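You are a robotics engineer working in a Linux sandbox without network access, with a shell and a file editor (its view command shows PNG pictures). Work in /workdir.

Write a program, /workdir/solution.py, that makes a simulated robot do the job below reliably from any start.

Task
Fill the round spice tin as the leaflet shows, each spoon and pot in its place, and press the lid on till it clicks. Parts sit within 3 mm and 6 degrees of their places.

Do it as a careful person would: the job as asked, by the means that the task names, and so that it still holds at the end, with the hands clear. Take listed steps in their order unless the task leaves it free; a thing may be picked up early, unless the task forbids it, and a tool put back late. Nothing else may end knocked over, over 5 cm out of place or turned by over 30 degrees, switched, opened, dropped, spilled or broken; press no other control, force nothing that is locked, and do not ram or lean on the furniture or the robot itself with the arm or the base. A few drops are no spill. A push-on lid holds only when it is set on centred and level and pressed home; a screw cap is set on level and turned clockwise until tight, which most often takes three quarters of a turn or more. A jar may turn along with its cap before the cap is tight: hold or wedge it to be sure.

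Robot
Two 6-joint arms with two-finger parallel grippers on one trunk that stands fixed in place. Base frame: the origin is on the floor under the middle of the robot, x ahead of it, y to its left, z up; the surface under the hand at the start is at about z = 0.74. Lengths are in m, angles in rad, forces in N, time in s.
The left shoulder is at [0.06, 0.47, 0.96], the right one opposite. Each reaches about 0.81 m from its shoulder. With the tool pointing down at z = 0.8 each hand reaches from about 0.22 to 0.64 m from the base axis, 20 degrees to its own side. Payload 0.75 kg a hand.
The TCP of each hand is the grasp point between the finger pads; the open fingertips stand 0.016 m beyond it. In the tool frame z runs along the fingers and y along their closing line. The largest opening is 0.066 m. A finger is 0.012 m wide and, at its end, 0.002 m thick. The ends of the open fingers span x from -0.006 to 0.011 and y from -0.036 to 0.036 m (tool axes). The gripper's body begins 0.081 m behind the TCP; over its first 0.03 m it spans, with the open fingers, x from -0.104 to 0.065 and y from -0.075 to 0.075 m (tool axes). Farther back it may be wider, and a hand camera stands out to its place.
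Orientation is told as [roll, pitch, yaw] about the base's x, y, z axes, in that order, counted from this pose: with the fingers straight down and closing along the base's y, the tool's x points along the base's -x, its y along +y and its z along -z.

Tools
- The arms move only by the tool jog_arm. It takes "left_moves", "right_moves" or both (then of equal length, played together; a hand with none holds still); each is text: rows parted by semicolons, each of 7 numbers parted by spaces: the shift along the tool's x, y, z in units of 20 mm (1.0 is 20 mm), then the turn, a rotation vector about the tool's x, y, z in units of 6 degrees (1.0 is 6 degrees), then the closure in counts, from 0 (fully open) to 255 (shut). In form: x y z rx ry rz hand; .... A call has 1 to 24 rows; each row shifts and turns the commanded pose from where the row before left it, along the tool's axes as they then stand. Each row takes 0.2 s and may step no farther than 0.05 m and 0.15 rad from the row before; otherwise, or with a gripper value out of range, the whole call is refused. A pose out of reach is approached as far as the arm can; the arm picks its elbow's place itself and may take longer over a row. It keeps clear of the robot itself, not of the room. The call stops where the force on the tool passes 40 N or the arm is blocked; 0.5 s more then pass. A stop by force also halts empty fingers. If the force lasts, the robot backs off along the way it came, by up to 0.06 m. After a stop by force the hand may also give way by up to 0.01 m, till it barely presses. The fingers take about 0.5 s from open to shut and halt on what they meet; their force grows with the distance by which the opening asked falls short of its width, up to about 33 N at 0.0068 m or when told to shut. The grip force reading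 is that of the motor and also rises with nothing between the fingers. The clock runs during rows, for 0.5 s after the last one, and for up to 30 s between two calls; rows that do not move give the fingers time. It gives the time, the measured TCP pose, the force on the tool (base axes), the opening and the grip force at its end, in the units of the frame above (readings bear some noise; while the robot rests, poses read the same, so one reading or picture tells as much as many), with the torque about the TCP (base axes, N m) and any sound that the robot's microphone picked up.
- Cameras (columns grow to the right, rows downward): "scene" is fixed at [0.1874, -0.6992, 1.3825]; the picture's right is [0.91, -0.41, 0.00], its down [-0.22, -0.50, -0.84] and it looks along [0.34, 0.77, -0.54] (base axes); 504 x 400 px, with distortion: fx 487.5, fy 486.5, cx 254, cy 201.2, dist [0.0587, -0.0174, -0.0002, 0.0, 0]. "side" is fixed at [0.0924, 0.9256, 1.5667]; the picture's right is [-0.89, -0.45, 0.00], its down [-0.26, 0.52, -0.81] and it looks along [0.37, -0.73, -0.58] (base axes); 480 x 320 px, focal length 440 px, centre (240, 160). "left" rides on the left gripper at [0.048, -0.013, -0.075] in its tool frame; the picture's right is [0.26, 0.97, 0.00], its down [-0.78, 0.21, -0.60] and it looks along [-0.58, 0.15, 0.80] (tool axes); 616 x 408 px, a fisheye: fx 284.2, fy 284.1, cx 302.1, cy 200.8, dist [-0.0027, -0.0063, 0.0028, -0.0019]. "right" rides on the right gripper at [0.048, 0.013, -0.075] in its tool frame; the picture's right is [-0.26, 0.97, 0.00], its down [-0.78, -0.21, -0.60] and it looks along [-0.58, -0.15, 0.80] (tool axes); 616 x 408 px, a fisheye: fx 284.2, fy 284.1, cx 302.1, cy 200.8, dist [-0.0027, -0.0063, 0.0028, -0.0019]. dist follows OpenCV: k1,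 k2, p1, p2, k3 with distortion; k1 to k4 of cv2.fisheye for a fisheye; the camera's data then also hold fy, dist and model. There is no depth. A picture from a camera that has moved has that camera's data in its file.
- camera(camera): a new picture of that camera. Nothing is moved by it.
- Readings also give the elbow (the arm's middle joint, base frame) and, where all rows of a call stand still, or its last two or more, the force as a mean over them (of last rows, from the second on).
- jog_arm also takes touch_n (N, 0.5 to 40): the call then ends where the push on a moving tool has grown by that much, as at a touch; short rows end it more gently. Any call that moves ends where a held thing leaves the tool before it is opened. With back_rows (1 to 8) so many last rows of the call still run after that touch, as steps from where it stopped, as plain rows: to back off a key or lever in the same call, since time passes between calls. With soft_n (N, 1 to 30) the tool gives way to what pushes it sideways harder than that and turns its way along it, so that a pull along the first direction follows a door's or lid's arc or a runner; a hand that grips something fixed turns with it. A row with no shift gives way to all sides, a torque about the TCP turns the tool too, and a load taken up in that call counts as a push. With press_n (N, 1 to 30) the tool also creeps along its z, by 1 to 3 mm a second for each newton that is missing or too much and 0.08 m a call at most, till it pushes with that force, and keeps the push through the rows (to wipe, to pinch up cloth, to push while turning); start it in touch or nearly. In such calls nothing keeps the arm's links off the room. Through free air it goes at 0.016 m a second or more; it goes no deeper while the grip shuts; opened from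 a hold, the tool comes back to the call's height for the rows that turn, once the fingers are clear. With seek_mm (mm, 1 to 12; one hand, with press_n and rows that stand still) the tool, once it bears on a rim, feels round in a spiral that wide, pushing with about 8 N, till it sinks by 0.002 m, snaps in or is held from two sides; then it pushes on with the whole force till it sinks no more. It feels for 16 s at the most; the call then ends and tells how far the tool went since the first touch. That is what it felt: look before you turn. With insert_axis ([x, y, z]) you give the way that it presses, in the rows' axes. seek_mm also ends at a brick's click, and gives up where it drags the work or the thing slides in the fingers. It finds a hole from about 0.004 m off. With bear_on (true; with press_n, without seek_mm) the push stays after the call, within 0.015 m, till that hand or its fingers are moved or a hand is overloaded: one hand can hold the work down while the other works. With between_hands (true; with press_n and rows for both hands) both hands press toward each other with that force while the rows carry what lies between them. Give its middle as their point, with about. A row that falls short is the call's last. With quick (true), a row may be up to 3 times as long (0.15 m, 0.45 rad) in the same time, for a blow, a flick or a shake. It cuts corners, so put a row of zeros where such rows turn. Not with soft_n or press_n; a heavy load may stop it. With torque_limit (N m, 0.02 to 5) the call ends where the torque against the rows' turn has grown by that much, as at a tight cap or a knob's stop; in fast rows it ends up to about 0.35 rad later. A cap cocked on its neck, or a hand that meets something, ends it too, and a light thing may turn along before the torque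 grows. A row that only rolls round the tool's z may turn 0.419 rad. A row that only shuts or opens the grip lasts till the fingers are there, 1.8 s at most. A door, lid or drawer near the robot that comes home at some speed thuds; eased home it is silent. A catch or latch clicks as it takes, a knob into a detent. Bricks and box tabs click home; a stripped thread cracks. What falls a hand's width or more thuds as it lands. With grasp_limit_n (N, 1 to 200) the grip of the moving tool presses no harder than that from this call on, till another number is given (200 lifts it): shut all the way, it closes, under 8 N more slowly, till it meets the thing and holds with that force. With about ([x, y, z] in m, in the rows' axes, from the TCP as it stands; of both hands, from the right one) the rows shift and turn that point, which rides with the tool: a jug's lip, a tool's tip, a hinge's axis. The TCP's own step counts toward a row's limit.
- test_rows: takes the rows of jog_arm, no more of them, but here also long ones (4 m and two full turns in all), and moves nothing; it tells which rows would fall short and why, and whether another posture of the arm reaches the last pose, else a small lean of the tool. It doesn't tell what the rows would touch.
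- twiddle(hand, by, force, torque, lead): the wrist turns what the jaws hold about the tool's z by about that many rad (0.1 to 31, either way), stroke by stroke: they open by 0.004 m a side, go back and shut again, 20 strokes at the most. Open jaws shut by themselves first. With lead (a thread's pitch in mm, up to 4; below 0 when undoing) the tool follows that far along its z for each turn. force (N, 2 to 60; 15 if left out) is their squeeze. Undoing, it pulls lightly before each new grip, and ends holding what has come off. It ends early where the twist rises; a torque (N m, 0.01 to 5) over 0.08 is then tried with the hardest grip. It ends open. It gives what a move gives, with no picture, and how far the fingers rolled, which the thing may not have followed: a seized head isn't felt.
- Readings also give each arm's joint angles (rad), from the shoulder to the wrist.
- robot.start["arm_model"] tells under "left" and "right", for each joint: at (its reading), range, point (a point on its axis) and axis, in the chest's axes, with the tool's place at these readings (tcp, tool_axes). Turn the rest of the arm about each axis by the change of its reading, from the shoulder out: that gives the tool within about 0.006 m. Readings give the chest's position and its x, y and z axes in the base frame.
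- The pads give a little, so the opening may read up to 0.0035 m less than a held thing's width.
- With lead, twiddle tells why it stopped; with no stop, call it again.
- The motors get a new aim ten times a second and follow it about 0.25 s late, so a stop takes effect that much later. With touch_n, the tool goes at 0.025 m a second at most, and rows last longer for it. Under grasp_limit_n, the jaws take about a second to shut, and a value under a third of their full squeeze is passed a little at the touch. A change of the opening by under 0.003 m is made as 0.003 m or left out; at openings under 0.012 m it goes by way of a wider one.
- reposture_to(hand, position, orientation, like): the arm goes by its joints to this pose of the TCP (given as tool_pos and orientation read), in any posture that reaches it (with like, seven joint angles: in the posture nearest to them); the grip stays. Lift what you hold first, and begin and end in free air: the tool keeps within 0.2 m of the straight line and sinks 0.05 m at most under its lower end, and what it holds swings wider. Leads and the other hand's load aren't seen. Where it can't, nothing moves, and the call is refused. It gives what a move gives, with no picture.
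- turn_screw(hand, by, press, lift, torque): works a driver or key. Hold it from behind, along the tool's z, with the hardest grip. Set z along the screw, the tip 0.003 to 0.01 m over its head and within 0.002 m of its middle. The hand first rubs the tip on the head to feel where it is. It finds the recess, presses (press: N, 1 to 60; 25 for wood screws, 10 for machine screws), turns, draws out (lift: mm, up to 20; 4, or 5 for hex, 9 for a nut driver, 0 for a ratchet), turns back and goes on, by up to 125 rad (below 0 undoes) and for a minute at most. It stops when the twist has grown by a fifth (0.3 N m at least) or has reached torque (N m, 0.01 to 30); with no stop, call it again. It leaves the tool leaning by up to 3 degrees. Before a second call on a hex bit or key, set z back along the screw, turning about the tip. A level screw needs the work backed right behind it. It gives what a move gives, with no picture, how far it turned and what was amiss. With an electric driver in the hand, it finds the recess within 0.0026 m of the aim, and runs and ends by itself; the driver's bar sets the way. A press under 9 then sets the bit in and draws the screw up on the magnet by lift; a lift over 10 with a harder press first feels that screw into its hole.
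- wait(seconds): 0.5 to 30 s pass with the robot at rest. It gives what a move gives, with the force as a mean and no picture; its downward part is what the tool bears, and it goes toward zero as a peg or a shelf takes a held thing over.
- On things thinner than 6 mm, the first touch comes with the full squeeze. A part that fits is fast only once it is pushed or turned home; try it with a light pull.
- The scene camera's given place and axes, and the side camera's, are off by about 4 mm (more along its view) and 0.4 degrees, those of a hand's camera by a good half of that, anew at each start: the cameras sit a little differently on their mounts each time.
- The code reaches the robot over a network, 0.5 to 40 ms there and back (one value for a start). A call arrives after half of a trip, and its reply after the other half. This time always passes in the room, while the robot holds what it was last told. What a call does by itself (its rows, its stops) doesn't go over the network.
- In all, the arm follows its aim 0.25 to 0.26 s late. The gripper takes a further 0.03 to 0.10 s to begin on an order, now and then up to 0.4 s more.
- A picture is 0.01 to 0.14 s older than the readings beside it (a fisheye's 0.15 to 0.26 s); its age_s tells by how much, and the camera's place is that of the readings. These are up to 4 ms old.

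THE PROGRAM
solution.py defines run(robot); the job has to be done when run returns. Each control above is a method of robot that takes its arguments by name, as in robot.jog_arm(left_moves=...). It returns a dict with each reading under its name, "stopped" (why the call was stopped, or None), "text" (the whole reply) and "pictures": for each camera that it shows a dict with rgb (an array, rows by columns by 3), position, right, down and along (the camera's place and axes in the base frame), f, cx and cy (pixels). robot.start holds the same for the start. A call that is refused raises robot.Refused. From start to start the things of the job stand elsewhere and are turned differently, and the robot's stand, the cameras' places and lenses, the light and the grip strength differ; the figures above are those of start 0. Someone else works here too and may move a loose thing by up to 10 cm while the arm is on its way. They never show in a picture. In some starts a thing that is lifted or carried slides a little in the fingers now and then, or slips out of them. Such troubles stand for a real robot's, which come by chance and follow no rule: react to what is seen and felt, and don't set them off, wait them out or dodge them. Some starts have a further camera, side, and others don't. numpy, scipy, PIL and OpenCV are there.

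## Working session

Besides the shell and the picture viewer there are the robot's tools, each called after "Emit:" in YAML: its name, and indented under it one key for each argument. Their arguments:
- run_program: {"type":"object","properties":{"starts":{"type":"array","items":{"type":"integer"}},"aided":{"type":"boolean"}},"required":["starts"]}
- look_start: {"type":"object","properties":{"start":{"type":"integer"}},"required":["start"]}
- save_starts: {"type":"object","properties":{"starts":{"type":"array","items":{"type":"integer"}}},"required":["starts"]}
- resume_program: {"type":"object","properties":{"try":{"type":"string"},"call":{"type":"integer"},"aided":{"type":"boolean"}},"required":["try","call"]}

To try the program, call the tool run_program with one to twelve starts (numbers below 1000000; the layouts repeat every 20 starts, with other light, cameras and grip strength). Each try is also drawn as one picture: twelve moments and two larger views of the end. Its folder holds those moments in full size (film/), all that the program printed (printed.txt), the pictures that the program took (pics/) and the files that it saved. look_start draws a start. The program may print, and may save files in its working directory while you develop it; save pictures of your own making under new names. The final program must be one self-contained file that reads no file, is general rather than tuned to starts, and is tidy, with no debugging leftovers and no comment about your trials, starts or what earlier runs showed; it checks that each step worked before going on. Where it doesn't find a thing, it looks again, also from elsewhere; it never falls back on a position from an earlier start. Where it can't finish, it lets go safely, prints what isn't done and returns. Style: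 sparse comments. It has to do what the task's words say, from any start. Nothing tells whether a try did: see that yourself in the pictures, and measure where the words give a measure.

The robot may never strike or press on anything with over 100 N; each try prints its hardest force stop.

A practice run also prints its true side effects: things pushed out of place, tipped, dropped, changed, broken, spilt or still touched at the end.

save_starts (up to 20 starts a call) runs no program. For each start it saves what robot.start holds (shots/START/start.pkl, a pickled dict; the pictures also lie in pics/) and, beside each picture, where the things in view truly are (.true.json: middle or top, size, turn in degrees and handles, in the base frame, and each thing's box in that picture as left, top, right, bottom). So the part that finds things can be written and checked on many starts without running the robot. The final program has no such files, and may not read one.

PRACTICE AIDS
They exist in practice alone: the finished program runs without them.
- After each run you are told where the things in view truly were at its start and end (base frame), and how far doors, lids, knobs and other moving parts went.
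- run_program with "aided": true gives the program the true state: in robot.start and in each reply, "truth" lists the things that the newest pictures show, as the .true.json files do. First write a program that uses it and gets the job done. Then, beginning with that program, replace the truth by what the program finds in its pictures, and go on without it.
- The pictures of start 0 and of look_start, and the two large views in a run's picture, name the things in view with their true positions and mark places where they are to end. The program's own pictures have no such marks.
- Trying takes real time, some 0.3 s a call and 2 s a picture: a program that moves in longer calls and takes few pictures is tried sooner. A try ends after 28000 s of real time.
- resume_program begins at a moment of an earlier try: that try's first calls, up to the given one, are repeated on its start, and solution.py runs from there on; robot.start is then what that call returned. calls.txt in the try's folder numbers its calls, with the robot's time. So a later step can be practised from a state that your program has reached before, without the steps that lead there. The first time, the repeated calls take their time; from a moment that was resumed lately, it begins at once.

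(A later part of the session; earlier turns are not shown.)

```bash
cd /workdir; cat src/a_geom.py src/b_arm.py
```

```text
import collections
import copy
import functools
import itertools

import cv2
import numpy as np
from scipy.optimize import linear_sum_assignment
from scipy.spatial.distance import cdist

TABLE = 0.74
UP = np.array([0.0, 0.0, 1.0])
DOWNWARD = np.diag([-1.0, 1.0, -1.0])
rad, deg, norm = np.radians, np.degrees, np.linalg.norm


class Trouble(Exception):
    """A step did not work out."""


# ---------------------------------------------------------------- geometry

def rot(v):
    return cv2.Rodrigues(np.array(v, float))[0]


def rotvec(R):
    return cv2.Rodrigues(np.ascontiguousarray(R))[0].ravel()


def unit(v):
    return v / (norm(v, axis=-1, keepdims=True) + 1e-12)


def wrap(a):
    return (a + np.pi) % (2 * np.pi) - np.pi


def heading(a):
    a = np.asarray(a, float)
    return np.stack([np.cos(a), np.sin(a), np.zeros_like(a)], -1)


def frame(p=(0, 0, 0), R=None):
    T = np.eye(4)
    T[:3, 3] = p
    if R is not None:
        T[:3, :3] = R
    return T


def upright(p, yaw=0.0):
    return frame(p, rot(yaw * UP))


def inv(T):
    return frame(-T[:3, :3].T @ T[:3, 3], T[:3, :3].T)


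def apply(T, points):
    return np.asarray(points, float) @ T[:3, :3].T + T[:3, 3]


def shifted(T, d):
    return frame(T[:3, 3] + d, T[:3, :3])


def nudged(T, x):
    """T shifted by x[:3] and turned about its own origin by x[3:], both in world axes."""
    return frame(T[:3, 3] + x[:3], rot(x[3:]) @ T[:3, :3])


def gap(A, B):
    """The nudge that takes A to B."""
    return np.r_[B[:3, 3] - A[:3, 3], rotvec(B[:3, :3] @ A[:3, :3].T)]


def box(xs, ys, zs):
    return np.stack(np.meshgrid(xs, ys, zs), -1).reshape(-1, 3)


def yaw_of(T):
    return np.arctan2(T[1, 0], T[0, 0])


def lean_of(T):
    return np.arccos(np.clip(T[2, 2], -1, 1))


def hand_pose(p, azimuth, tilt=0.0):
    """Fingers closing level, pointing down and tilted outward toward the azimuth."""
    return frame(p, rot(azimuth * UP) @ rot([0, -tilt, 0]) @ DOWNWARD)


# ---------------------------------------------------------------- one arm

MAX_OPENING, TOE_IN, FINGERTIP = 0.066, rad(6.5), np.array([0.0047, 0, 0.0153])
# A running joint trails its aim by a droop plus or minus its friction, rad; the shoulder's grow with the arm's lever.
DROOP = np.array([0, -22, -5, 0, -1, 0]) * 1e-3
FRICTION = np.array([3, 18, 8, 3, 3.5, 4]) * 1e-3
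# Spread of the reading errors: base shift and turn, joint offsets, sag, tool shift and turn.
ERROR_SPREAD = np.r_[[0.008] * 3, [0.012] * 3, [0.04] * 6, [0.01] * 3, [0.002] * 3, [0.005] * 3]


class Arm:
    """Poses are true ones (readings corrected by the error model) unless named 'read'."""

    def __init__(self, robot, name):
        self.robot, self.name = robot, name
        start = robot.start
        model = start["arm_model"][name]
        points = np.array(model["point"])
        upper = points[3] - points[1]
        self.shoulder = points[1] + start["chest position"]
        self.upper, self.fore = norm(upper), norm(points[5] - points[3])
        self.wrist = norm(model["tcp"] - points[5])
        self.bend = np.arctan2(norm(upper[:2]), upper[2]) - model["at"][1]
        self.sign = np.sign(model["axis"][0][2])
        self.limits = np.delete(model["range"], 2, 0).T
        self.errors = np.zeros(len(ERROR_SPREAD))
        self.trims, self.way = np.zeros((2, 6)), np.ones(6)
        self.closure, self.sounds = 0, ""
        self.take(start)
        self.command, self.adrift = self.read, True
        self.given_mount = inv(self.read) @ camera_pose(start["pictures"][name])
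        self.mount, self.white = self.given_mount, None

    def take(self, reply):
        self.reply = reply
        self.sounds += str(reply.get("heard", ""))
        roll, pitch, yaw = reply[self.name + "_orientation"]
        R = rot([0, 0, yaw]) @ rot([0, pitch, 0]) @ rot([roll, 0, 0]) @ DOWNWARD
        self.read = frame(reply[self.name + "_tool_pos"], R)
        self.q = self.joints_of(self.read)
        self.opening = reply[self.name + "_opening"]

    def links(self, q):
        """Elbow, wrist centre and tool pose of the ideal arm."""
        s = self.sign
        out = heading(s * q[0])
        a, b = q[1] + self.bend, q[1] + q[2]
        elbow = self.shoulder + self.upper * (np.sin(a) * out + np.cos(a) * UP)
        wrist = elbow + self.fore * (np.sin(b) * out + np.cos(b) * UP)
        R = rot([0, 0, s * q[0]]) @ rot([0, b, 0]) @ rot([0, 0, s * q[3]]) @ rot([0, q[4], 0]) @ rot([0, 0, s * q[5]])
        return elbow, wrist, frame(wrist + self.wrist * R[:, 2], R)

    def joints_of(self, T):
        """Elbow-up joints of the ideal arm; past full stretch the elbow angle runs on below its range."""
        s = self.sign
        d = T[:3, 3] - self.wrist * T[:3, 2] - self.shoulder
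        azimuth, reach = np.arctan2(d[1], d[0]), norm(d)
        c = (reach ** 2 - self.upper ** 2 - self.fore ** 2) / (2 * self.upper * self.fore)
        flex = np.arccos(np.clip(c, -1, 1))
        q1 = np.arctan2(norm(d[:2]), d[2]) - self.bend
        q1 -= np.arctan2(self.fore * np.sin(flex), self.upper + self.fore * np.cos(flex))
        M = (rot([0, 0, azimuth]) @ rot([0, q1 + flex + self.bend, 0])).T @ T[:3, :3]
        return np.array([s * azimuth, q1, flex + self.bend - 10 * max(c - 1, 0), s * np.arctan2(M[1, 2], M[0, 2]),
                         np.arccos(np.clip(M[2, 2], -1, 1)), s * np.arctan2(M[2, 1], -M[2, 0])])

    def joint_errors(self, q, e):
        a, b = np.sin(q[1] + self.bend), np.sin(q[1] + q[2])
        c = np.sin(q[1] + q[2] + q[4])
        return e[6:12] + np.array([0, e[12] * (a + b - 1.5), e[13] * (b - 1), 0, e[14] * c, 0])

    @staticmethod
    def end_errors(e):
        return nudged(np.eye(4), e[:6]), nudged(np.eye(4), e[15:])

    def pose_at(self, q, errors=None):
        e = self.errors if errors is None else errors
        base, tool = self.end_errors(e)
        pivot = frame(self.shoulder)
        return pivot @ base @ inv(pivot) @ self.links(q + self.joint_errors(q, e))[2] @ tool

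    def joints_for(self, T):
        base, tool = self.end_errors(self.errors)
        pivot = frame(self.shoulder)
        q = self.joints_of(pivot @ inv(base) @ inv(pivot) @ T @ inv(tool))
        return q - self.joint_errors(q - self.joint_errors(q, self.errors), self.errors)

    @property
    def pose(self):
        return self.pose_at(self.q)

    def slack(self, T):
        """How far (rad) the arm stays from a joint's end, from full stretch, from a straight wrist and from the trunk."""
        q = self.joints_for(T)
        room = np.minimum(q - self.limits[0], self.limits[1] - q)
        trunk = min(5 * (norm(T[:2, 3] - self.wrist * T[:2, 2]) - 0.21), 1.23 - q[0])
        wrist = min((q[4] - 0.12) / 2, 2.2 - abs(q[3]))
        return min(room[1] - 0.012, room[[0, 2, 4, 5]].min() - 0.1, (q[2] - self.bend - 0.36) / 4, wrist, trunk)

    def send(self, aims, **options):
        """Plays the joint aims, a row each."""
        rows = []
        for q in aims:
            q = np.clip(q, self.limits[0] + 0.003, self.limits[1] - 0.003)
            q[2] = max(q[2], self.bend + 0.05)
            step = gap(self.command, self.links(q)[2])
            parts = int(max(norm(step[:3]) / 0.048, norm(step[3:]) / 0.145)) + 1
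            for _ in range(parts):
                back = self.command[:3, :3].T
                values = np.r_[back @ step[:3] / 0.02, back @ step[3:] / rad(6)] / parts
                rows.append(" ".join("%.5f" % v for v in values) + " %d" % self.closure)
                self.command = nudged(self.command, step / parts)
        for i in range(0, len(rows), 24):
            self.take(self.robot.jog_arm(**{self.name + "_moves": ";".join(rows[i:i + 24])}, **options))
            if self.reply["stopped"] or "out of reach" in self.reply["text"]:
                self.command, self.adrift = self.read, True
                raise Trouble("the %s arm was stopped: %s" % (self.name, self.reply["stopped"] or "out of reach"))

    def lead(self, q):
        lever = np.sin(q[1] + self.bend) + np.sin(q[1] + q[2]) + 0.4 * np.sin(q[1] + q[2] + q[4])
        return (DROOP + self.way * FRICTION) * [1, 0.2 + 0.55 * lever, 1, 1, 1, 1] + np.where(self.way > 0, *self.trims)

    def run_joints(self, path, learn=True, **options):
        """Follows the path, leading each joint by its friction; joints that need not move keep their aim."""
        aim, before, aims = self.joints_of(self.command), self.q, []
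        moved = np.zeros(6, bool)
        for after in path:
            moving = np.abs(after - before) > 3e-4
            self.way = np.where(moving, np.sign(after - before), self.way)
            if not aims and len(path) > 2:
                aims.append(np.where(moving, before + self.lead(before), aim))
            aim, before = np.where(moving, after + self.lead(after), aim), np.where(moving, after, before)
            aims.append(aim)
            moved |= moving
        self.send(aims + [aim], **options)
        if learn and not self.adrift:
            lesson = 0.5 * moved * np.clip(path[-1] - self.q, -0.012, 0.012)
            self.trims = np.clip(self.trims + lesson * [self.way > 0, self.way < 0], -0.012, 0.012)

    def move(self, *poses, speed=0.15, learn=True):
        """Straight lines through the poses."""
        path, here = [], self.pose
        for T in poses:
            if self.slack(T) < -0.03:
                raise Trouble("a pose is out of the %s arm's reach" % self.name)
            step = gap(here, T)
            turn = np.abs(self.joints_for(T) - self.joints_for(here)).max()
            n = int(max(norm(step[:3]) / (0.2 * speed), norm(step[3:]) / (0.8 * speed), turn / 0.12)) + 1
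            path += [self.joints_for(nudged(here, step * s)) for s in easing(n + (n > 2))]
            here = T
        self.run_joints(np.array(path), learn)

    def swing(self, *poses):
        """By the joints through the poses, for the way through free air; the shoulder makes up for any sag on the way."""
        corners = np.array([self.q] + [self.joints_for(T) for T in poses])
        rows = np.cumsum(np.r_[0, (np.abs(np.diff(corners, axis=0)) / [0.05, 0.035, 0.07, 0.12, 0.12, 0.12]).max(1) + 0.5])
        steps = rows[-1] * easing(int(rows[-1]) + 2)
        path = np.array([np.interp(steps, rows, joint) for joint in corners.T]).T
        for q, height in zip(path, np.interp(steps, rows, [self.pose_at(q)[2, 3] for q in corners])):
            p = self.pose_at(q)[:3, 3]
            q[1] -= max(height - p[2], 0) / norm(p[:2] - self.shoulder[:2])
        self.run_joints(path)
        if self.adrift:
            self.anchor()

    def slopes(self, q, at):
        """How a frame that rides with the tool moves with each joint."""
        here = self.pose_at(q) @ at
        return np.array([gap(here, self.pose_at(q + d) @ at) for d in np.eye(6) * 1e-4]).T * 1e4

    def settle(self, T, point, within, height, turn):
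        """Brings a point that rides with the tool to where it lies at pose T, with as few joints as will do."""
        at = frame(point)
        for ease in 1.13 ** np.arange(-2, 10).clip(0):
            scale = ease * np.array([within, within, height, turn, turn, turn])
            miss = gap(self.pose @ at, T @ at) / scale
            if max(norm(miss[:2]), abs(miss[2]), norm(miss[3:])) < 1:
                return
            J = self.slopes(self.q, at) / scale[:, None]
            for free in ([3], [4], [3, 4], [3, 4, 5], [0, 3, 4, 5], [1, 3, 4, 5], [2, 3, 4, 5], [0, 2, 3, 4, 5], list(range(6))):
                step = np.zeros(6)
                step[free] = np.linalg.lstsq(J[:, free], miss, rcond=None)[0]
                left = J @ step - miss
                if max(norm(left[:2]) / 0.6, abs(left[2]) / 0.85, norm(left[3:]) / 0.85) < 1:
                    break
            self.run_joints([self.q + step])
        raise Trouble("the %s arm did not come to its place" % self.name)

    def slide(self, rise, point, speed=0.04, learn=True):
        """Takes the point straight up or down. Base and elbow stay stuck in their friction, which keeps the line true."""
        at, free, scale = frame(point), [1, 3, 4, 5], np.array([1, 1, 1, 60, 60, 60])
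        path, start = [self.q], self.pose @ at
        for share in easing(int(abs(rise) / (0.2 * speed)) + 3):
            q = path[-1].copy()
            miss = gap(self.pose_at(q) @ at, shifted(start, share * rise * UP)) / scale
            q[free] += np.linalg.lstsq(self.slopes(q, at)[:, free] / scale[:, None], miss, rcond=None)[0]
            path.append(q)
        self.run_joints(np.array(path[1:]), learn)

    def grip(self, opening, rows=2, **options):
        self.closure = closure_for(opening)
        self.send([self.joints_of(self.command)] * rows, **options)
        return self.opening

    def press(self, until, most=34):
        """Pushes straight down, step by step, till that holds or the force is reached."""
        for _ in range(25):
            if until() or self.reply[self.name + "_force"][2] > most:
                break
            self.send([self.joints_of(shifted(self.command, -0.003 * UP))] * 2)

    def anchor(self):
        """Makes the robot's commanded pose, which is unknown at first and after a stop, the one reckoned here."""
        R = self.command[:3, :3] @ DOWNWARD
        angles = [np.arctan2(R[2, 1], R[2, 2]), -np.arcsin(R[2, 0]), np.arctan2(R[1, 0], R[0, 0])]
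        like = np.insert(self.joints_of(self.command), 2, 0)
        self.take(self.robot.reposture_to(hand=self.name, position=self.command[:3, 3].tolist(),
                                          orientation=[float(a) for a in angles], like=like.tolist()))
        self.adrift = False

    def raised(self, T, z):
        """T lifted to this height at least, and drawn in so that the arm stretches no further."""
        elbow = min(self.joints_for(T)[2], self.bend + 0.7) - 0.001
        T, inward = shifted(T, max(z - T[2, 3], 0) * UP), -heading(self.bearing(T[:3, 3]))
        ways = (shifted(T, d * inward) for d in np.arange(0, 0.1, 0.002))
        return next((U for U in ways if self.slack(U) > 0 and self.joints_for(U)[2] > elbow), T)

    def viewpoint(self, point, aside, tilt, distance, bearing=rad(18)):
        """A pose that shows the point at this distance, the bearing ahead of the fingers' line, or None. It tilts more if it must."""
        sight = self.mount[:3, 3] * [1, 0, 1] + distance * np.array([-np.sin(bearing), 0, np.cos(bearing)])
        poses = (hand_pose(point, self.bearing(point) + aside, t) @ frame(-sight) for t in np.arange(tilt, rad(61) - bearing, rad(5)))
        return next((T for T in poses if self.slack(T) > 0.025), None)

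    def bearing(self, point):
        return np.arctan2(point[1] - self.shoulder[1], point[0] - self.shoulder[0])

    def look(self):
        self.take(self.robot.wait(seconds=0.5))
        picture = self.robot.camera(camera=self.name)["pictures"][self.name]
        q = self.joints_of(camera_pose(picture) @ inv(self.given_mount))
        return View(picture, self.pose_at(q), self.mount, self.opening, q, self.white)


def closure_for(opening):
    return int(round(255 * np.clip(1 - opening / MAX_OPENING, 0, 1)))


def easing(n):
    s = np.arange(1, n + 1) / n
    return 0.5 * s + 0.5 * np.sin(s * np.pi / 2)


def camera_pose(picture):
    u, _, v = np.linalg.svd(np.array([picture["right"], picture["down"], picture["along"]], float).T)
    return frame(picture["position"], u @ v)
```

```bash
cd /workdir; cat src/c_view.py src/d_things.py
```

```text
# ---------------------------------------------------------------- pictures

# A finger's outline as the camera sees it, from its inner face: outer edge, the two tip corners, inner edge.
FINGER_OUTLINE = np.array([[12.8, 11.4, -4.7], [9.7, 0.25, 15.3], [-0.4, 0.05, 15.3], [-9.3, 2.5, -9.7]]) * 1e-3
FINGER_ROOT = np.array([[22, 3, -30], [22, 27, -22], [-30, 6, -68], [22, 40, -68], [22, 3, -68]]) * 1e-3


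class View:
    """A fisheye picture of a hand camera with the true pose that it was taken from."""

    def __init__(self, picture, tool, mount, opening, q, white):
        self.rgb = picture["rgb"]
        self.soft = cv2.GaussianBlur(self.rgb.astype(np.float32), (0, 0), 0.7)
        self.focal = np.array([picture["f"], picture["fy"]])
        self.centre = np.array([picture["cx"], picture["cy"]])
        self.dist = np.r_[np.array(picture["dist"])[::-1], 1.0]
        self.tool, self.mount, self.opening, self.q = tool, mount, opening, q
        self.screens, self.hues, self.white = [], {}, white
        self.free = np.zeros(self.rgb.shape[:2], np.uint8)
        self.free[4:-4, 4:-4] = 1
        self.free &= cv2.circle(np.zeros_like(self.free), tuple(int(c) for c in self.centre), 300, 1, -1)
        self.free = np.dstack([self.free] + [self.beside_finger(side) for side in (1, -1)])

    def beside_finger(self, side):
        corners = (np.vstack([FINGER_OUTLINE, FINGER_ROOT]) + [0, self.opening / 2, 0]) * [1, side, 1]
        cloud = np.linspace(corners[:, None], corners[None], 6).reshape(-1, 3)
        hull = cv2.convexHull(self.project(apply(self.tool, cloud)).round().astype(np.int32))
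        return cv2.polylines(cv2.fillConvexPoly(np.ones(self.rgb.shape[:2], np.uint8), hull, 0), [hull], True, 0, 7)

    @property
    def pose(self):
        return self.tool @ self.mount

    @property
    def eye(self):
        return self.pose[:3, 3]

    def project(self, points):
        c = apply(inv(self.pose), points)
        r = np.hypot(c[..., 0], c[..., 1]) + 1e-12
        angle = np.minimum(np.arctan2(r, c[..., 2]), 1.4)
        return self.centre + self.focal * c[..., :2] * (angle * np.polyval(self.dist, angle ** 2) / r)[..., None]

    def rays(self, pixels):
        xy = (np.asarray(pixels, float) - self.centre) / self.focal
        r = angle = norm(xy, axis=-1, keepdims=True)
        for _ in range(4):
            angle = r / np.polyval(self.dist, angle ** 2)
        return np.concatenate([unit(xy) * np.sin(angle), np.cos(angle)], -1) @ self.pose[:3, :3].T

    def on_plane(self, pixels, z):
        d = self.rays(pixels)
        return self.eye + d * ((z - self.eye[2]) / d[..., 2:])

    def sample(self, pixels, image=None, how=cv2.INTER_LINEAR):
        image = self.soft if image is None else image
        flat = pixels.reshape(-1, pixels.shape[-2], 2).astype(np.float32)
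        return cv2.remap(image, flat, None, how).reshape(pixels.shape[:-1] + image.shape[2:])

    def sees(self, points):
        """Which points are in the picture and not behind a finger or a screen (an upright cylinder)."""
        free = self.sample(self.project(points), self.free, cv2.INTER_NEAREST) > 0
        across, seen = (points - self.tool[:3, 3]) @ self.tool[:3, 1], free[..., 0]
        for layer, side in ((1, 1), (2, -1)):
            seen = seen & (free[..., layer] | (np.maximum(side * across, side * self.mount[1, 3]) < self.opening / 2 + 0.002))
        d = self.eye - points
        for foot, radius, height in self.screens:
            share = ((foot[:2] - points[..., :2]) * d[..., :2]).sum(-1) / ((d[..., :2] ** 2).sum(-1) + 1e-12)
            low, high = ((foot[2] + z - points[..., 2]) / np.maximum(d[..., 2], 1e-6) for z in (0, height))
            closest = points + d * np.clip(share, low.clip(0, 1), high.clip(0, 1))[..., None]
            seen &= (high < 0.03) | (norm(closest[..., :2] - foot[:2], axis=-1) > radius)
        return seen

    def plan(self, T, half, step):
        """The picture laid onto the xy plane of frame T: colours and the mask of what is seen."""
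        points = grid(T, half, step)
        return self.sample(self.project(points)), self.sees(points)

    def trace(self, points, along, response, reach):
        """Seeks each model point's edge across its line: the normals, offsets (px) and strengths."""
        at = self.project(points)
        tangent = unit(self.project(points + 1e-4 * along) - at)
        normal = np.c_[-tangent[:, 1], tangent[:, 0]]
        steps = np.arange(-2 * int(reach + 2), 2 * int(reach + 2) + 1) / 2
        score = response(self.sample(at[:, None] + steps[:, None] * normal[:, None]))
        steps = steps[4:-4]
        best = (score * (1 - 0.3 * (steps / reach) ** 2)).argmax(1).clip(1, len(steps) - 2)
        a, b, c = (score[np.arange(len(at)), best + i] for i in (-1, 0, 1))
        offset = steps[best] + 0.25 * np.clip((c - a) / np.maximum(2 * b - a - c, 1e-6), -1, 1)
        return normal, offset, b * (b >= np.maximum(a, c))


def grid(T, half, step):
    s = step * np.arange(-round(half / step), round(half / step) + 1)
    return apply(T, np.stack(np.meshgrid(s, s, [0.0], indexing="ij"), -1)[:, :, 0])


# Responses to colour profiles across an edge, sampled each half pixel; over 1 counts as an edge.
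def shade(rgb):
    return np.log(rgb.mean(-1) + 12)


def brass(rgb):
    return (rgb[..., :2].min(-1) - rgb[..., 2]) / (rgb[..., :2].mean(-1) + 15)


def disc(size):
    return cv2.getStructuringElement(cv2.MORPH_ELLIPSE, (size, size))


def small_brass(rgb, size):
    return cv2.morphologyEx(brass(rgb).clip(0).astype(np.float32), cv2.MORPH_TOPHAT, disc(size))


def rise(p):
    return p[:, 6:-2] - p[:, 2:-6]


def brighter(profile):
    return rise(shade(profile)) / 0.15


def ridge(profile):
    p = shade(profile)
    return (p[:, 4:-4] - (p[:, 8:] + p[:, :-8]) / 2) / 0.035


def any_edge(profile):
    return norm(rise(np.log(profile + 12)), axis=-1) / 0.11


def leaves_brass(profile):
    tint = brass(profile)
    fades = np.clip((tint[:, :-8] - tint[:, 8:] - 0.04) / 0.06, 0, 1)
    return fades * norm(rise(profile), axis=-1) / (profile.mean((1, 2))[:, None] + 12) / 0.1


def dark_line(profile):
    return -ridge(profile)


def segment(a, b, n):
    a, b = np.array(a, float), np.array(b, float)
    return a + (b - a) * (np.arange(n)[:, None] + 0.5) / n, np.tile(unit(b - a), (n, 1))


def circle(centre, radius, n=48):
    """Points and tangents; seen from above, profiles cross it outward."""
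    a = np.arange(n) * 2 * np.pi / n
    return centre + np.reshape(radius, (-1, 1)) * heading(a), heading(a + np.pi / 2)


def arc(eye, radius, z, near, n=48):
    """The part of a circle about z that lies on the eye's side of the cylinder, or the other part."""
    points, along = circle(z * UP, radius, n)
    keep = (points[:, :2] @ eye[:2] > radius ** 2) == near
    return points[keep], along[keep]


def flanks(eye, radius, z):
    """The two side edges of a body that is round about z."""
    radius, z = (np.tile(v, 2) for v in np.broadcast_arrays(radius, z))
    side = np.repeat([1, -1], len(z) // 2)
    angle = np.arctan2(eye[1], eye[0]) + side * np.arccos(np.clip(radius / norm(eye[:2]), 0, 1))
    return radius[:, None] * heading(angle) + z[:, None] * UP, side[:, None] * UP


def shell(eye, centre, axes, n=40):
    """The outline of the +y half of an ellipsoid."""
    e = (eye - centre) / axes
    u = unit(np.cross(UP, e))
    v = np.cross(unit(e), u)
    a = np.arange(n)[:, None] * 2 * np.pi / n
    back = e / (e @ e) + np.sqrt(max(1 - 1 / (e @ e), 0)) * (u * np.cos(a) + v * np.sin(a))
    rim = np.c_[np.cos(a), 0 * a, np.sign(-e[1]) * np.sin(a)]
    keep = np.r_[back[:, 1] > 0, (rim @ e > 1) == (e[1] > 0)]
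    along = np.vstack([v * np.cos(a) - u * np.sin(a), np.roll(rim, -1, 0) - np.roll(rim, 1, 0)])
    return centre + axes * np.vstack([back, rim])[keep], unit(axes * along[keep])


class Fit:
    """Pulls a thing's outline onto the edges in the views.

    outline(eye) gives (points, tangents, response) lists in the thing's own frame. spread tells how far the pose
    may shift along the axes and turn about them at the pivot. share is the part of the visible outline that was met.
    """

    def __init__(self, views, outline, pose, spread, reaches=(8, 5, 3, 2), pivot=(0, 0, 0), axes=np.eye(3), masked=True):
        self.pose, self.pivot, self.masked = pose, frame(pivot), masked
        both = np.kron(np.eye(2), axes)
        prior = both @ np.diag(1 / np.square(spread)) @ both.T
        for reach in reaches:
            rows = np.vstack([self.measure(view, *part, reach)
                              for view in views for part in outline(apply(inv(self.pose), view.eye))])
            J, offset, strong = rows[:, :6], rows[:, 6], rows[:, 7] > 1
            step, so_far = np.zeros(6), gap(pose @ self.pivot, self.pose @ self.pivot)
            for scale in np.geomspace(reach, max(reach / 4, 0.6), 6):
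                w = strong / (1 + ((offset - J @ step) / scale) ** 2) ** 2
                self.weight = J.T @ (w[:, None] * J)
                step = np.linalg.solve(self.weight + prior, J.T @ (w * offset) - prior @ so_far)
            self.pose = nudged(self.pose @ self.pivot, step) @ inv(self.pivot)
            self.count = int((strong & (np.abs(offset - J @ step) < 0.9)).sum())
            self.seen, self.share = len(rows), self.count / max(len(rows), 1)
            self.merit = ((strong * np.exp(-2 * (offset - J @ step) ** 2)).sum() - 0.3 * so_far @ prior @ so_far) / max(len(rows), 1)

    def measure(self, view, points, along, response, reach):
        points, along = apply(self.pose, points), along @ self.pose[:3, :3].T
        if self.masked and len(points):
            seen = view.sees(points)
            points, along = points[seen], along[seen]
        if not len(points):
            return np.zeros((0, 8))
        normal, offset, strength = view.trace(points, along, response, reach)
        slope = ((view.project(points[:, None] + 1e-5 * np.eye(3)) - view.project(points)[:, None]) * normal[:, None]).sum(-1) * 1e5
        return np.c_[slope, np.cross(points - (self.pose @ self.pivot)[:3, 3], slope), offset, strength]


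def edge_field(colour, faint):
    """Twice the angle of each pixel's slope (from down toward right) as a complex number, of size 1 on a clear edge."""
    slope = np.gradient(colour, axis=0) + 1j * np.gradient(colour, axis=1)
    return (slope ** 2).mean(-1) / ((np.abs(slope) ** 2).mean(-1) + faint ** 2)


def sweep(views, outline, poses, spot, shifts):
    """The dozen poses near the spot, each at its best shift, whose outlines meet the most edges."""
    total, count = np.zeros((len(poses), len(shifts))), np.full((len(poses), 1), 30)
    for view in views:
        field = edge_field(np.log(view.soft + 12), 0.025)
        maps = [(field * np.exp(2j * np.pi * k / 8)).real.clip(0).astype(np.float32) for k in range(8)]
        maps = np.array([cv2.GaussianBlur(cv2.dilate(m, np.ones((3, 3), np.uint8)), (0, 0), 0.8) for m in maps])
        steps = (view.project(spot + shifts) - view.project(spot)).round().astype(int) @ [1, maps.shape[2]]
        for i, T in enumerate(poses):
            parts = outline(T)(apply(inv(T), view.eye))
            points, along = (np.vstack([part[k] for part in parts]) for k in (0, 1))
            seen = view.sees(apply(T, points))
            at, ahead = (view.project(apply(T, p[seen])) for p in (points, points + 1e-4 * along))
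            way = np.round(np.arctan2(*(ahead - at).T[::-1]) * 8 / np.pi).astype(int) % 8
            index = np.ravel_multi_index((way, *at.round().astype(int).T[::-1]), maps.shape, "clip")
            total[i] += maps.take(index[:, None] + steps, mode="clip").sum(0)
            count[i] += len(at)
    return [shifted(poses[i], shifts[total[i].argmax()]) for i in np.argsort(-(total / count).max(1))[:12]]


def nearest(views, point):
    """The views, first those that show the point's surroundings from nearby."""
    return sorted(views, key=lambda view: norm(view.eye - point) - view.sees(circle(point, 0.02, 12)[0]).mean())


def roundness(rgb, seen, radius, width=1.0):
    """For each spot of a plan, how well the edges around it follow a circle of this radius (px): 1 at most."""
    field = edge_field(cv2.GaussianBlur(np.log(rgb + 12), (0, 0), 0.6), 0.015) * seen
    s = np.arange(-int(radius + 2 * width), int(radius + 2 * width) + 1)
    spot = s[:, None] + 1j * s
    band = np.exp(-0.5 * ((np.abs(spot) - radius) / width) ** 2)
    mask = band / band.sum() * np.exp(2j * np.angle(spot))
    total = lambda image, kernel: cv2.filter2D(image.astype(np.float32), -1, kernel, borderType=cv2.BORDER_CONSTANT)
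    return (total(field.real, mask.real) + total(field.imag, mask.imag)) / np.maximum(total(seen, band / band.sum()), 0.7)


def peaks(score, apart, count):
    """Indices of the highest maxima of a map."""
    top = score >= cv2.dilate(score, np.ones((2 * apart + 1,) * 2, np.uint8))
    spots = np.argwhere(top & (score > 0))
    return [tuple(s) for s in spots[np.argsort(-score[tuple(spots.T)])][:count]]


# ---------------------------------------------------------------- the tin (frame on the table under its middle)

TIN_RADIUS, TIN_HEIGHT, FLOOR = 0.1, 0.041, 0.003
RING_PITCH, RING_RADIUS, RING_HEIGHT = 0.0646, 0.0276, 0.0146
RINGS = np.vstack([np.zeros(3), RING_PITCH * heading(rad(60) * np.arange(6))])
CAP_RADIUS, WINDOW_RADIUS, CAP_HEIGHT, KNOB_HEIGHT = 0.0253, 0.022, 0.0538, 0.064
SOCKETS, SOCKET_HEIGHT = 0.0783 * heading(rad([-90, -30])), 0.022
REST_HEIGHT, REST_PLATE = 0.026, 0.008


def over_wall(points, eye):
    """Which points in the tin are seen over its wall."""
    crossing = points + (eye - points) * ((TIN_HEIGHT - points[:, 2:]) / (eye[2] - points[:, 2:]))
    return norm(crossing[:, :2], axis=1) < TIN_RADIUS - 0.003


def tin_outline(eye, filled=()):
    points, along = (np.vstack(part) for part in zip(*(circle(ring + RING_HEIGHT * UP, RING_RADIUS, 36) for ring in RINGS)))
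    seen = over_wall(points, eye) & ~np.isin(np.arange(len(points)) // 36, filled)
    rim = circle(TIN_HEIGHT * UP, TIN_RADIUS, 120)[0]
    near = rim[:, :2] @ eye[:2] > TIN_RADIUS ** 2
    return [(points[seen], along[seen], ridge), (*circle(TIN_HEIGHT * UP, TIN_RADIUS - 0.0015 * near, 120), any_edge)]


def socket_outline(eye):
    edges = []
    for socket in SOCKETS:
        for (points, along), response in ((arc(eye - socket, 0.0076, 0.021, False, 32), leaves_brass), (circle(0.0205 * UP, 0.0044, 16), brighter)):
            seen = over_wall(points + socket, eye)
            edges.append((points[seen] + socket, along[seen], response))
    return edges


def socket_tints(view, tin):
    """How much brass shows in each of the six gaps between the rings, from the first socket's on."""
    patch = np.vstack([circle(np.zeros(3), r, 12)[0] for r in (0.003, 0.006)])
    tints = np.full(6, np.nan)
    for k in range(6):
        points = apply(upright(np.zeros(3), rad(60) * k), SOCKETS[0] + SOCKET_HEIGHT * UP + patch)
        if over_wall(points, apply(inv(tin), view.eye)).all() and view.sees(apply(tin, points)).all():
            tints[k] = brass(view.sample(view.project(apply(tin, points)))).mean()
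    return tints


def floor_colour(view, tin):
    points = apply(tin, np.vstack([circle(ring + FLOOR * UP, 0.015, 12)[0] for ring in RINGS]))
    return np.median(view.sample(view.project(points))[view.sees(points)], 0)


def sixth_turn(T, k):
    return T @ upright(np.zeros(3), rad(60) * k)


def turned_like(T, other):
    return sixth_turn(T, round(wrap(yaw_of(other) - yaw_of(T)) / rad(60)))


def tin_spots(view, middle, half, yaw=0.0, filled=()):
    """Likely poses of the tin within a twelfth of a turn of this yaw; the filled rings show as pots' caps."""
    step, level = 0.0015, frame(np.r_[middle[:2], TABLE])
    rings, caps = (roundness(*view.plan(shifted(level, z * UP), half, step), radius / step, 1.5)
                   for z, radius in ((RING_HEIGHT, RING_RADIUS), (FLOOR + CAP_HEIGHT, CAP_RADIUS)))
    yaws = yaw + rad(np.arange(-30, 30, 3))
    scores = [sum(np.roll(caps if k in filled else rings, (-ring[:2] / step).round().astype(int), (0, 1))
                  for k, ring in enumerate(apply(upright(np.zeros(3), yaw), RINGS))) for yaw in yaws]
    best, turn, points = np.max(scores, 0), yaws[np.argmax(scores, 0)], grid(level, half, step)
    return [upright(points[s], turn[s]) for s in peaks(best, 10, 4)]


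def find_tin(view, middle, half=0.3):
    """The empty tin, as it lies from this view."""
    fits = [Fit([view], tin_outline, T, [0.02] * 3 + [0.1] * 3, (8, 6, 4, 3, 2, 2)) for T in tin_spots(view, middle, half)]
    return max((f for f in fits if f.share > 0.55 and f.count > 130), key=lambda f: f.share, default=None)


# ---------------------------------------------------------------- calibration

def fit_mount(views):
    """The camera's place on the hand, from the open fingers, which stay dark while the background changes."""
    view = copy.copy(views[0])
    view.tool, view.soft = np.eye(4), np.max([v.soft for v in views], 0)
    outline = []
    for side in (1, -1):
        corners = (FINGER_OUTLINE + [0, view.opening / 2, 0]) * [1, side, 1]
        for a, b in zip(corners, corners[1:]):
            points, along = segment(a + 0.12 * (b - a), b + 0.12 * (a - b), 12)
            outline.append((points, side * along, brighter))
    fit = Fit([view], lambda eye: outline, np.eye(4), [0.003] * 3 + [0.004] * 3, (20, 14, 8, 4, 2), masked=False)
    if fit.share < 0.6:
        raise Trouble("the fingers were not seen")
    return inv(fit.pose) @ view.mount


def fit_errors(arms, sights, tin):
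    """The arms' reading errors and the tin's pose from sights: (arm, view, the tin's fit)."""
    n = len(ERROR_SPREAD)
    noise = np.array([np.hypot([0.0005] * 3 + [0.002] * 3, np.diag(np.linalg.inv(fit.weight)) ** 0.5) for _, _, fit in sights])

    def misses(x):
        goal = nudged(tin, np.r_[x[-3:-1], 0, 0, 0, x[-1]])
        errors = {arm: x[n * i:n * i + n] for i, arm in enumerate(arms)}
        return np.array([gap(goal, arm.pose_at(view.q, errors[arm]) @ inv(view.tool) @ fit.pose) for arm, view, fit in sights]) / noise

    spread = np.r_[np.tile(ERROR_SPREAD, len(arms)), 0.1, 0.1, 0.5]
    x = np.r_[np.concatenate([arm.errors for arm in arms]), 0, 0, 0]
    J = np.array([(misses(x + d) - misses(x)).ravel() for d in np.diag(spread) * 1e-3]).T * 1e3
    for scale in (100, 10, 3, 2, 2):
        r = misses(x).ravel()
        w = 1 / (1 + (r / scale) ** 2)
        x = x - spread * np.linalg.solve(J.T @ (w[:, None] * J) + np.eye(len(x)), J.T @ (w * r) + x / spread)
    for i, arm in enumerate(arms):
        arm.errors = x[n * i:n * i + n]
    return nudged(tin, np.r_[x[-3:-1], 0, 0, 0, x[-1]]), misses(x)
```

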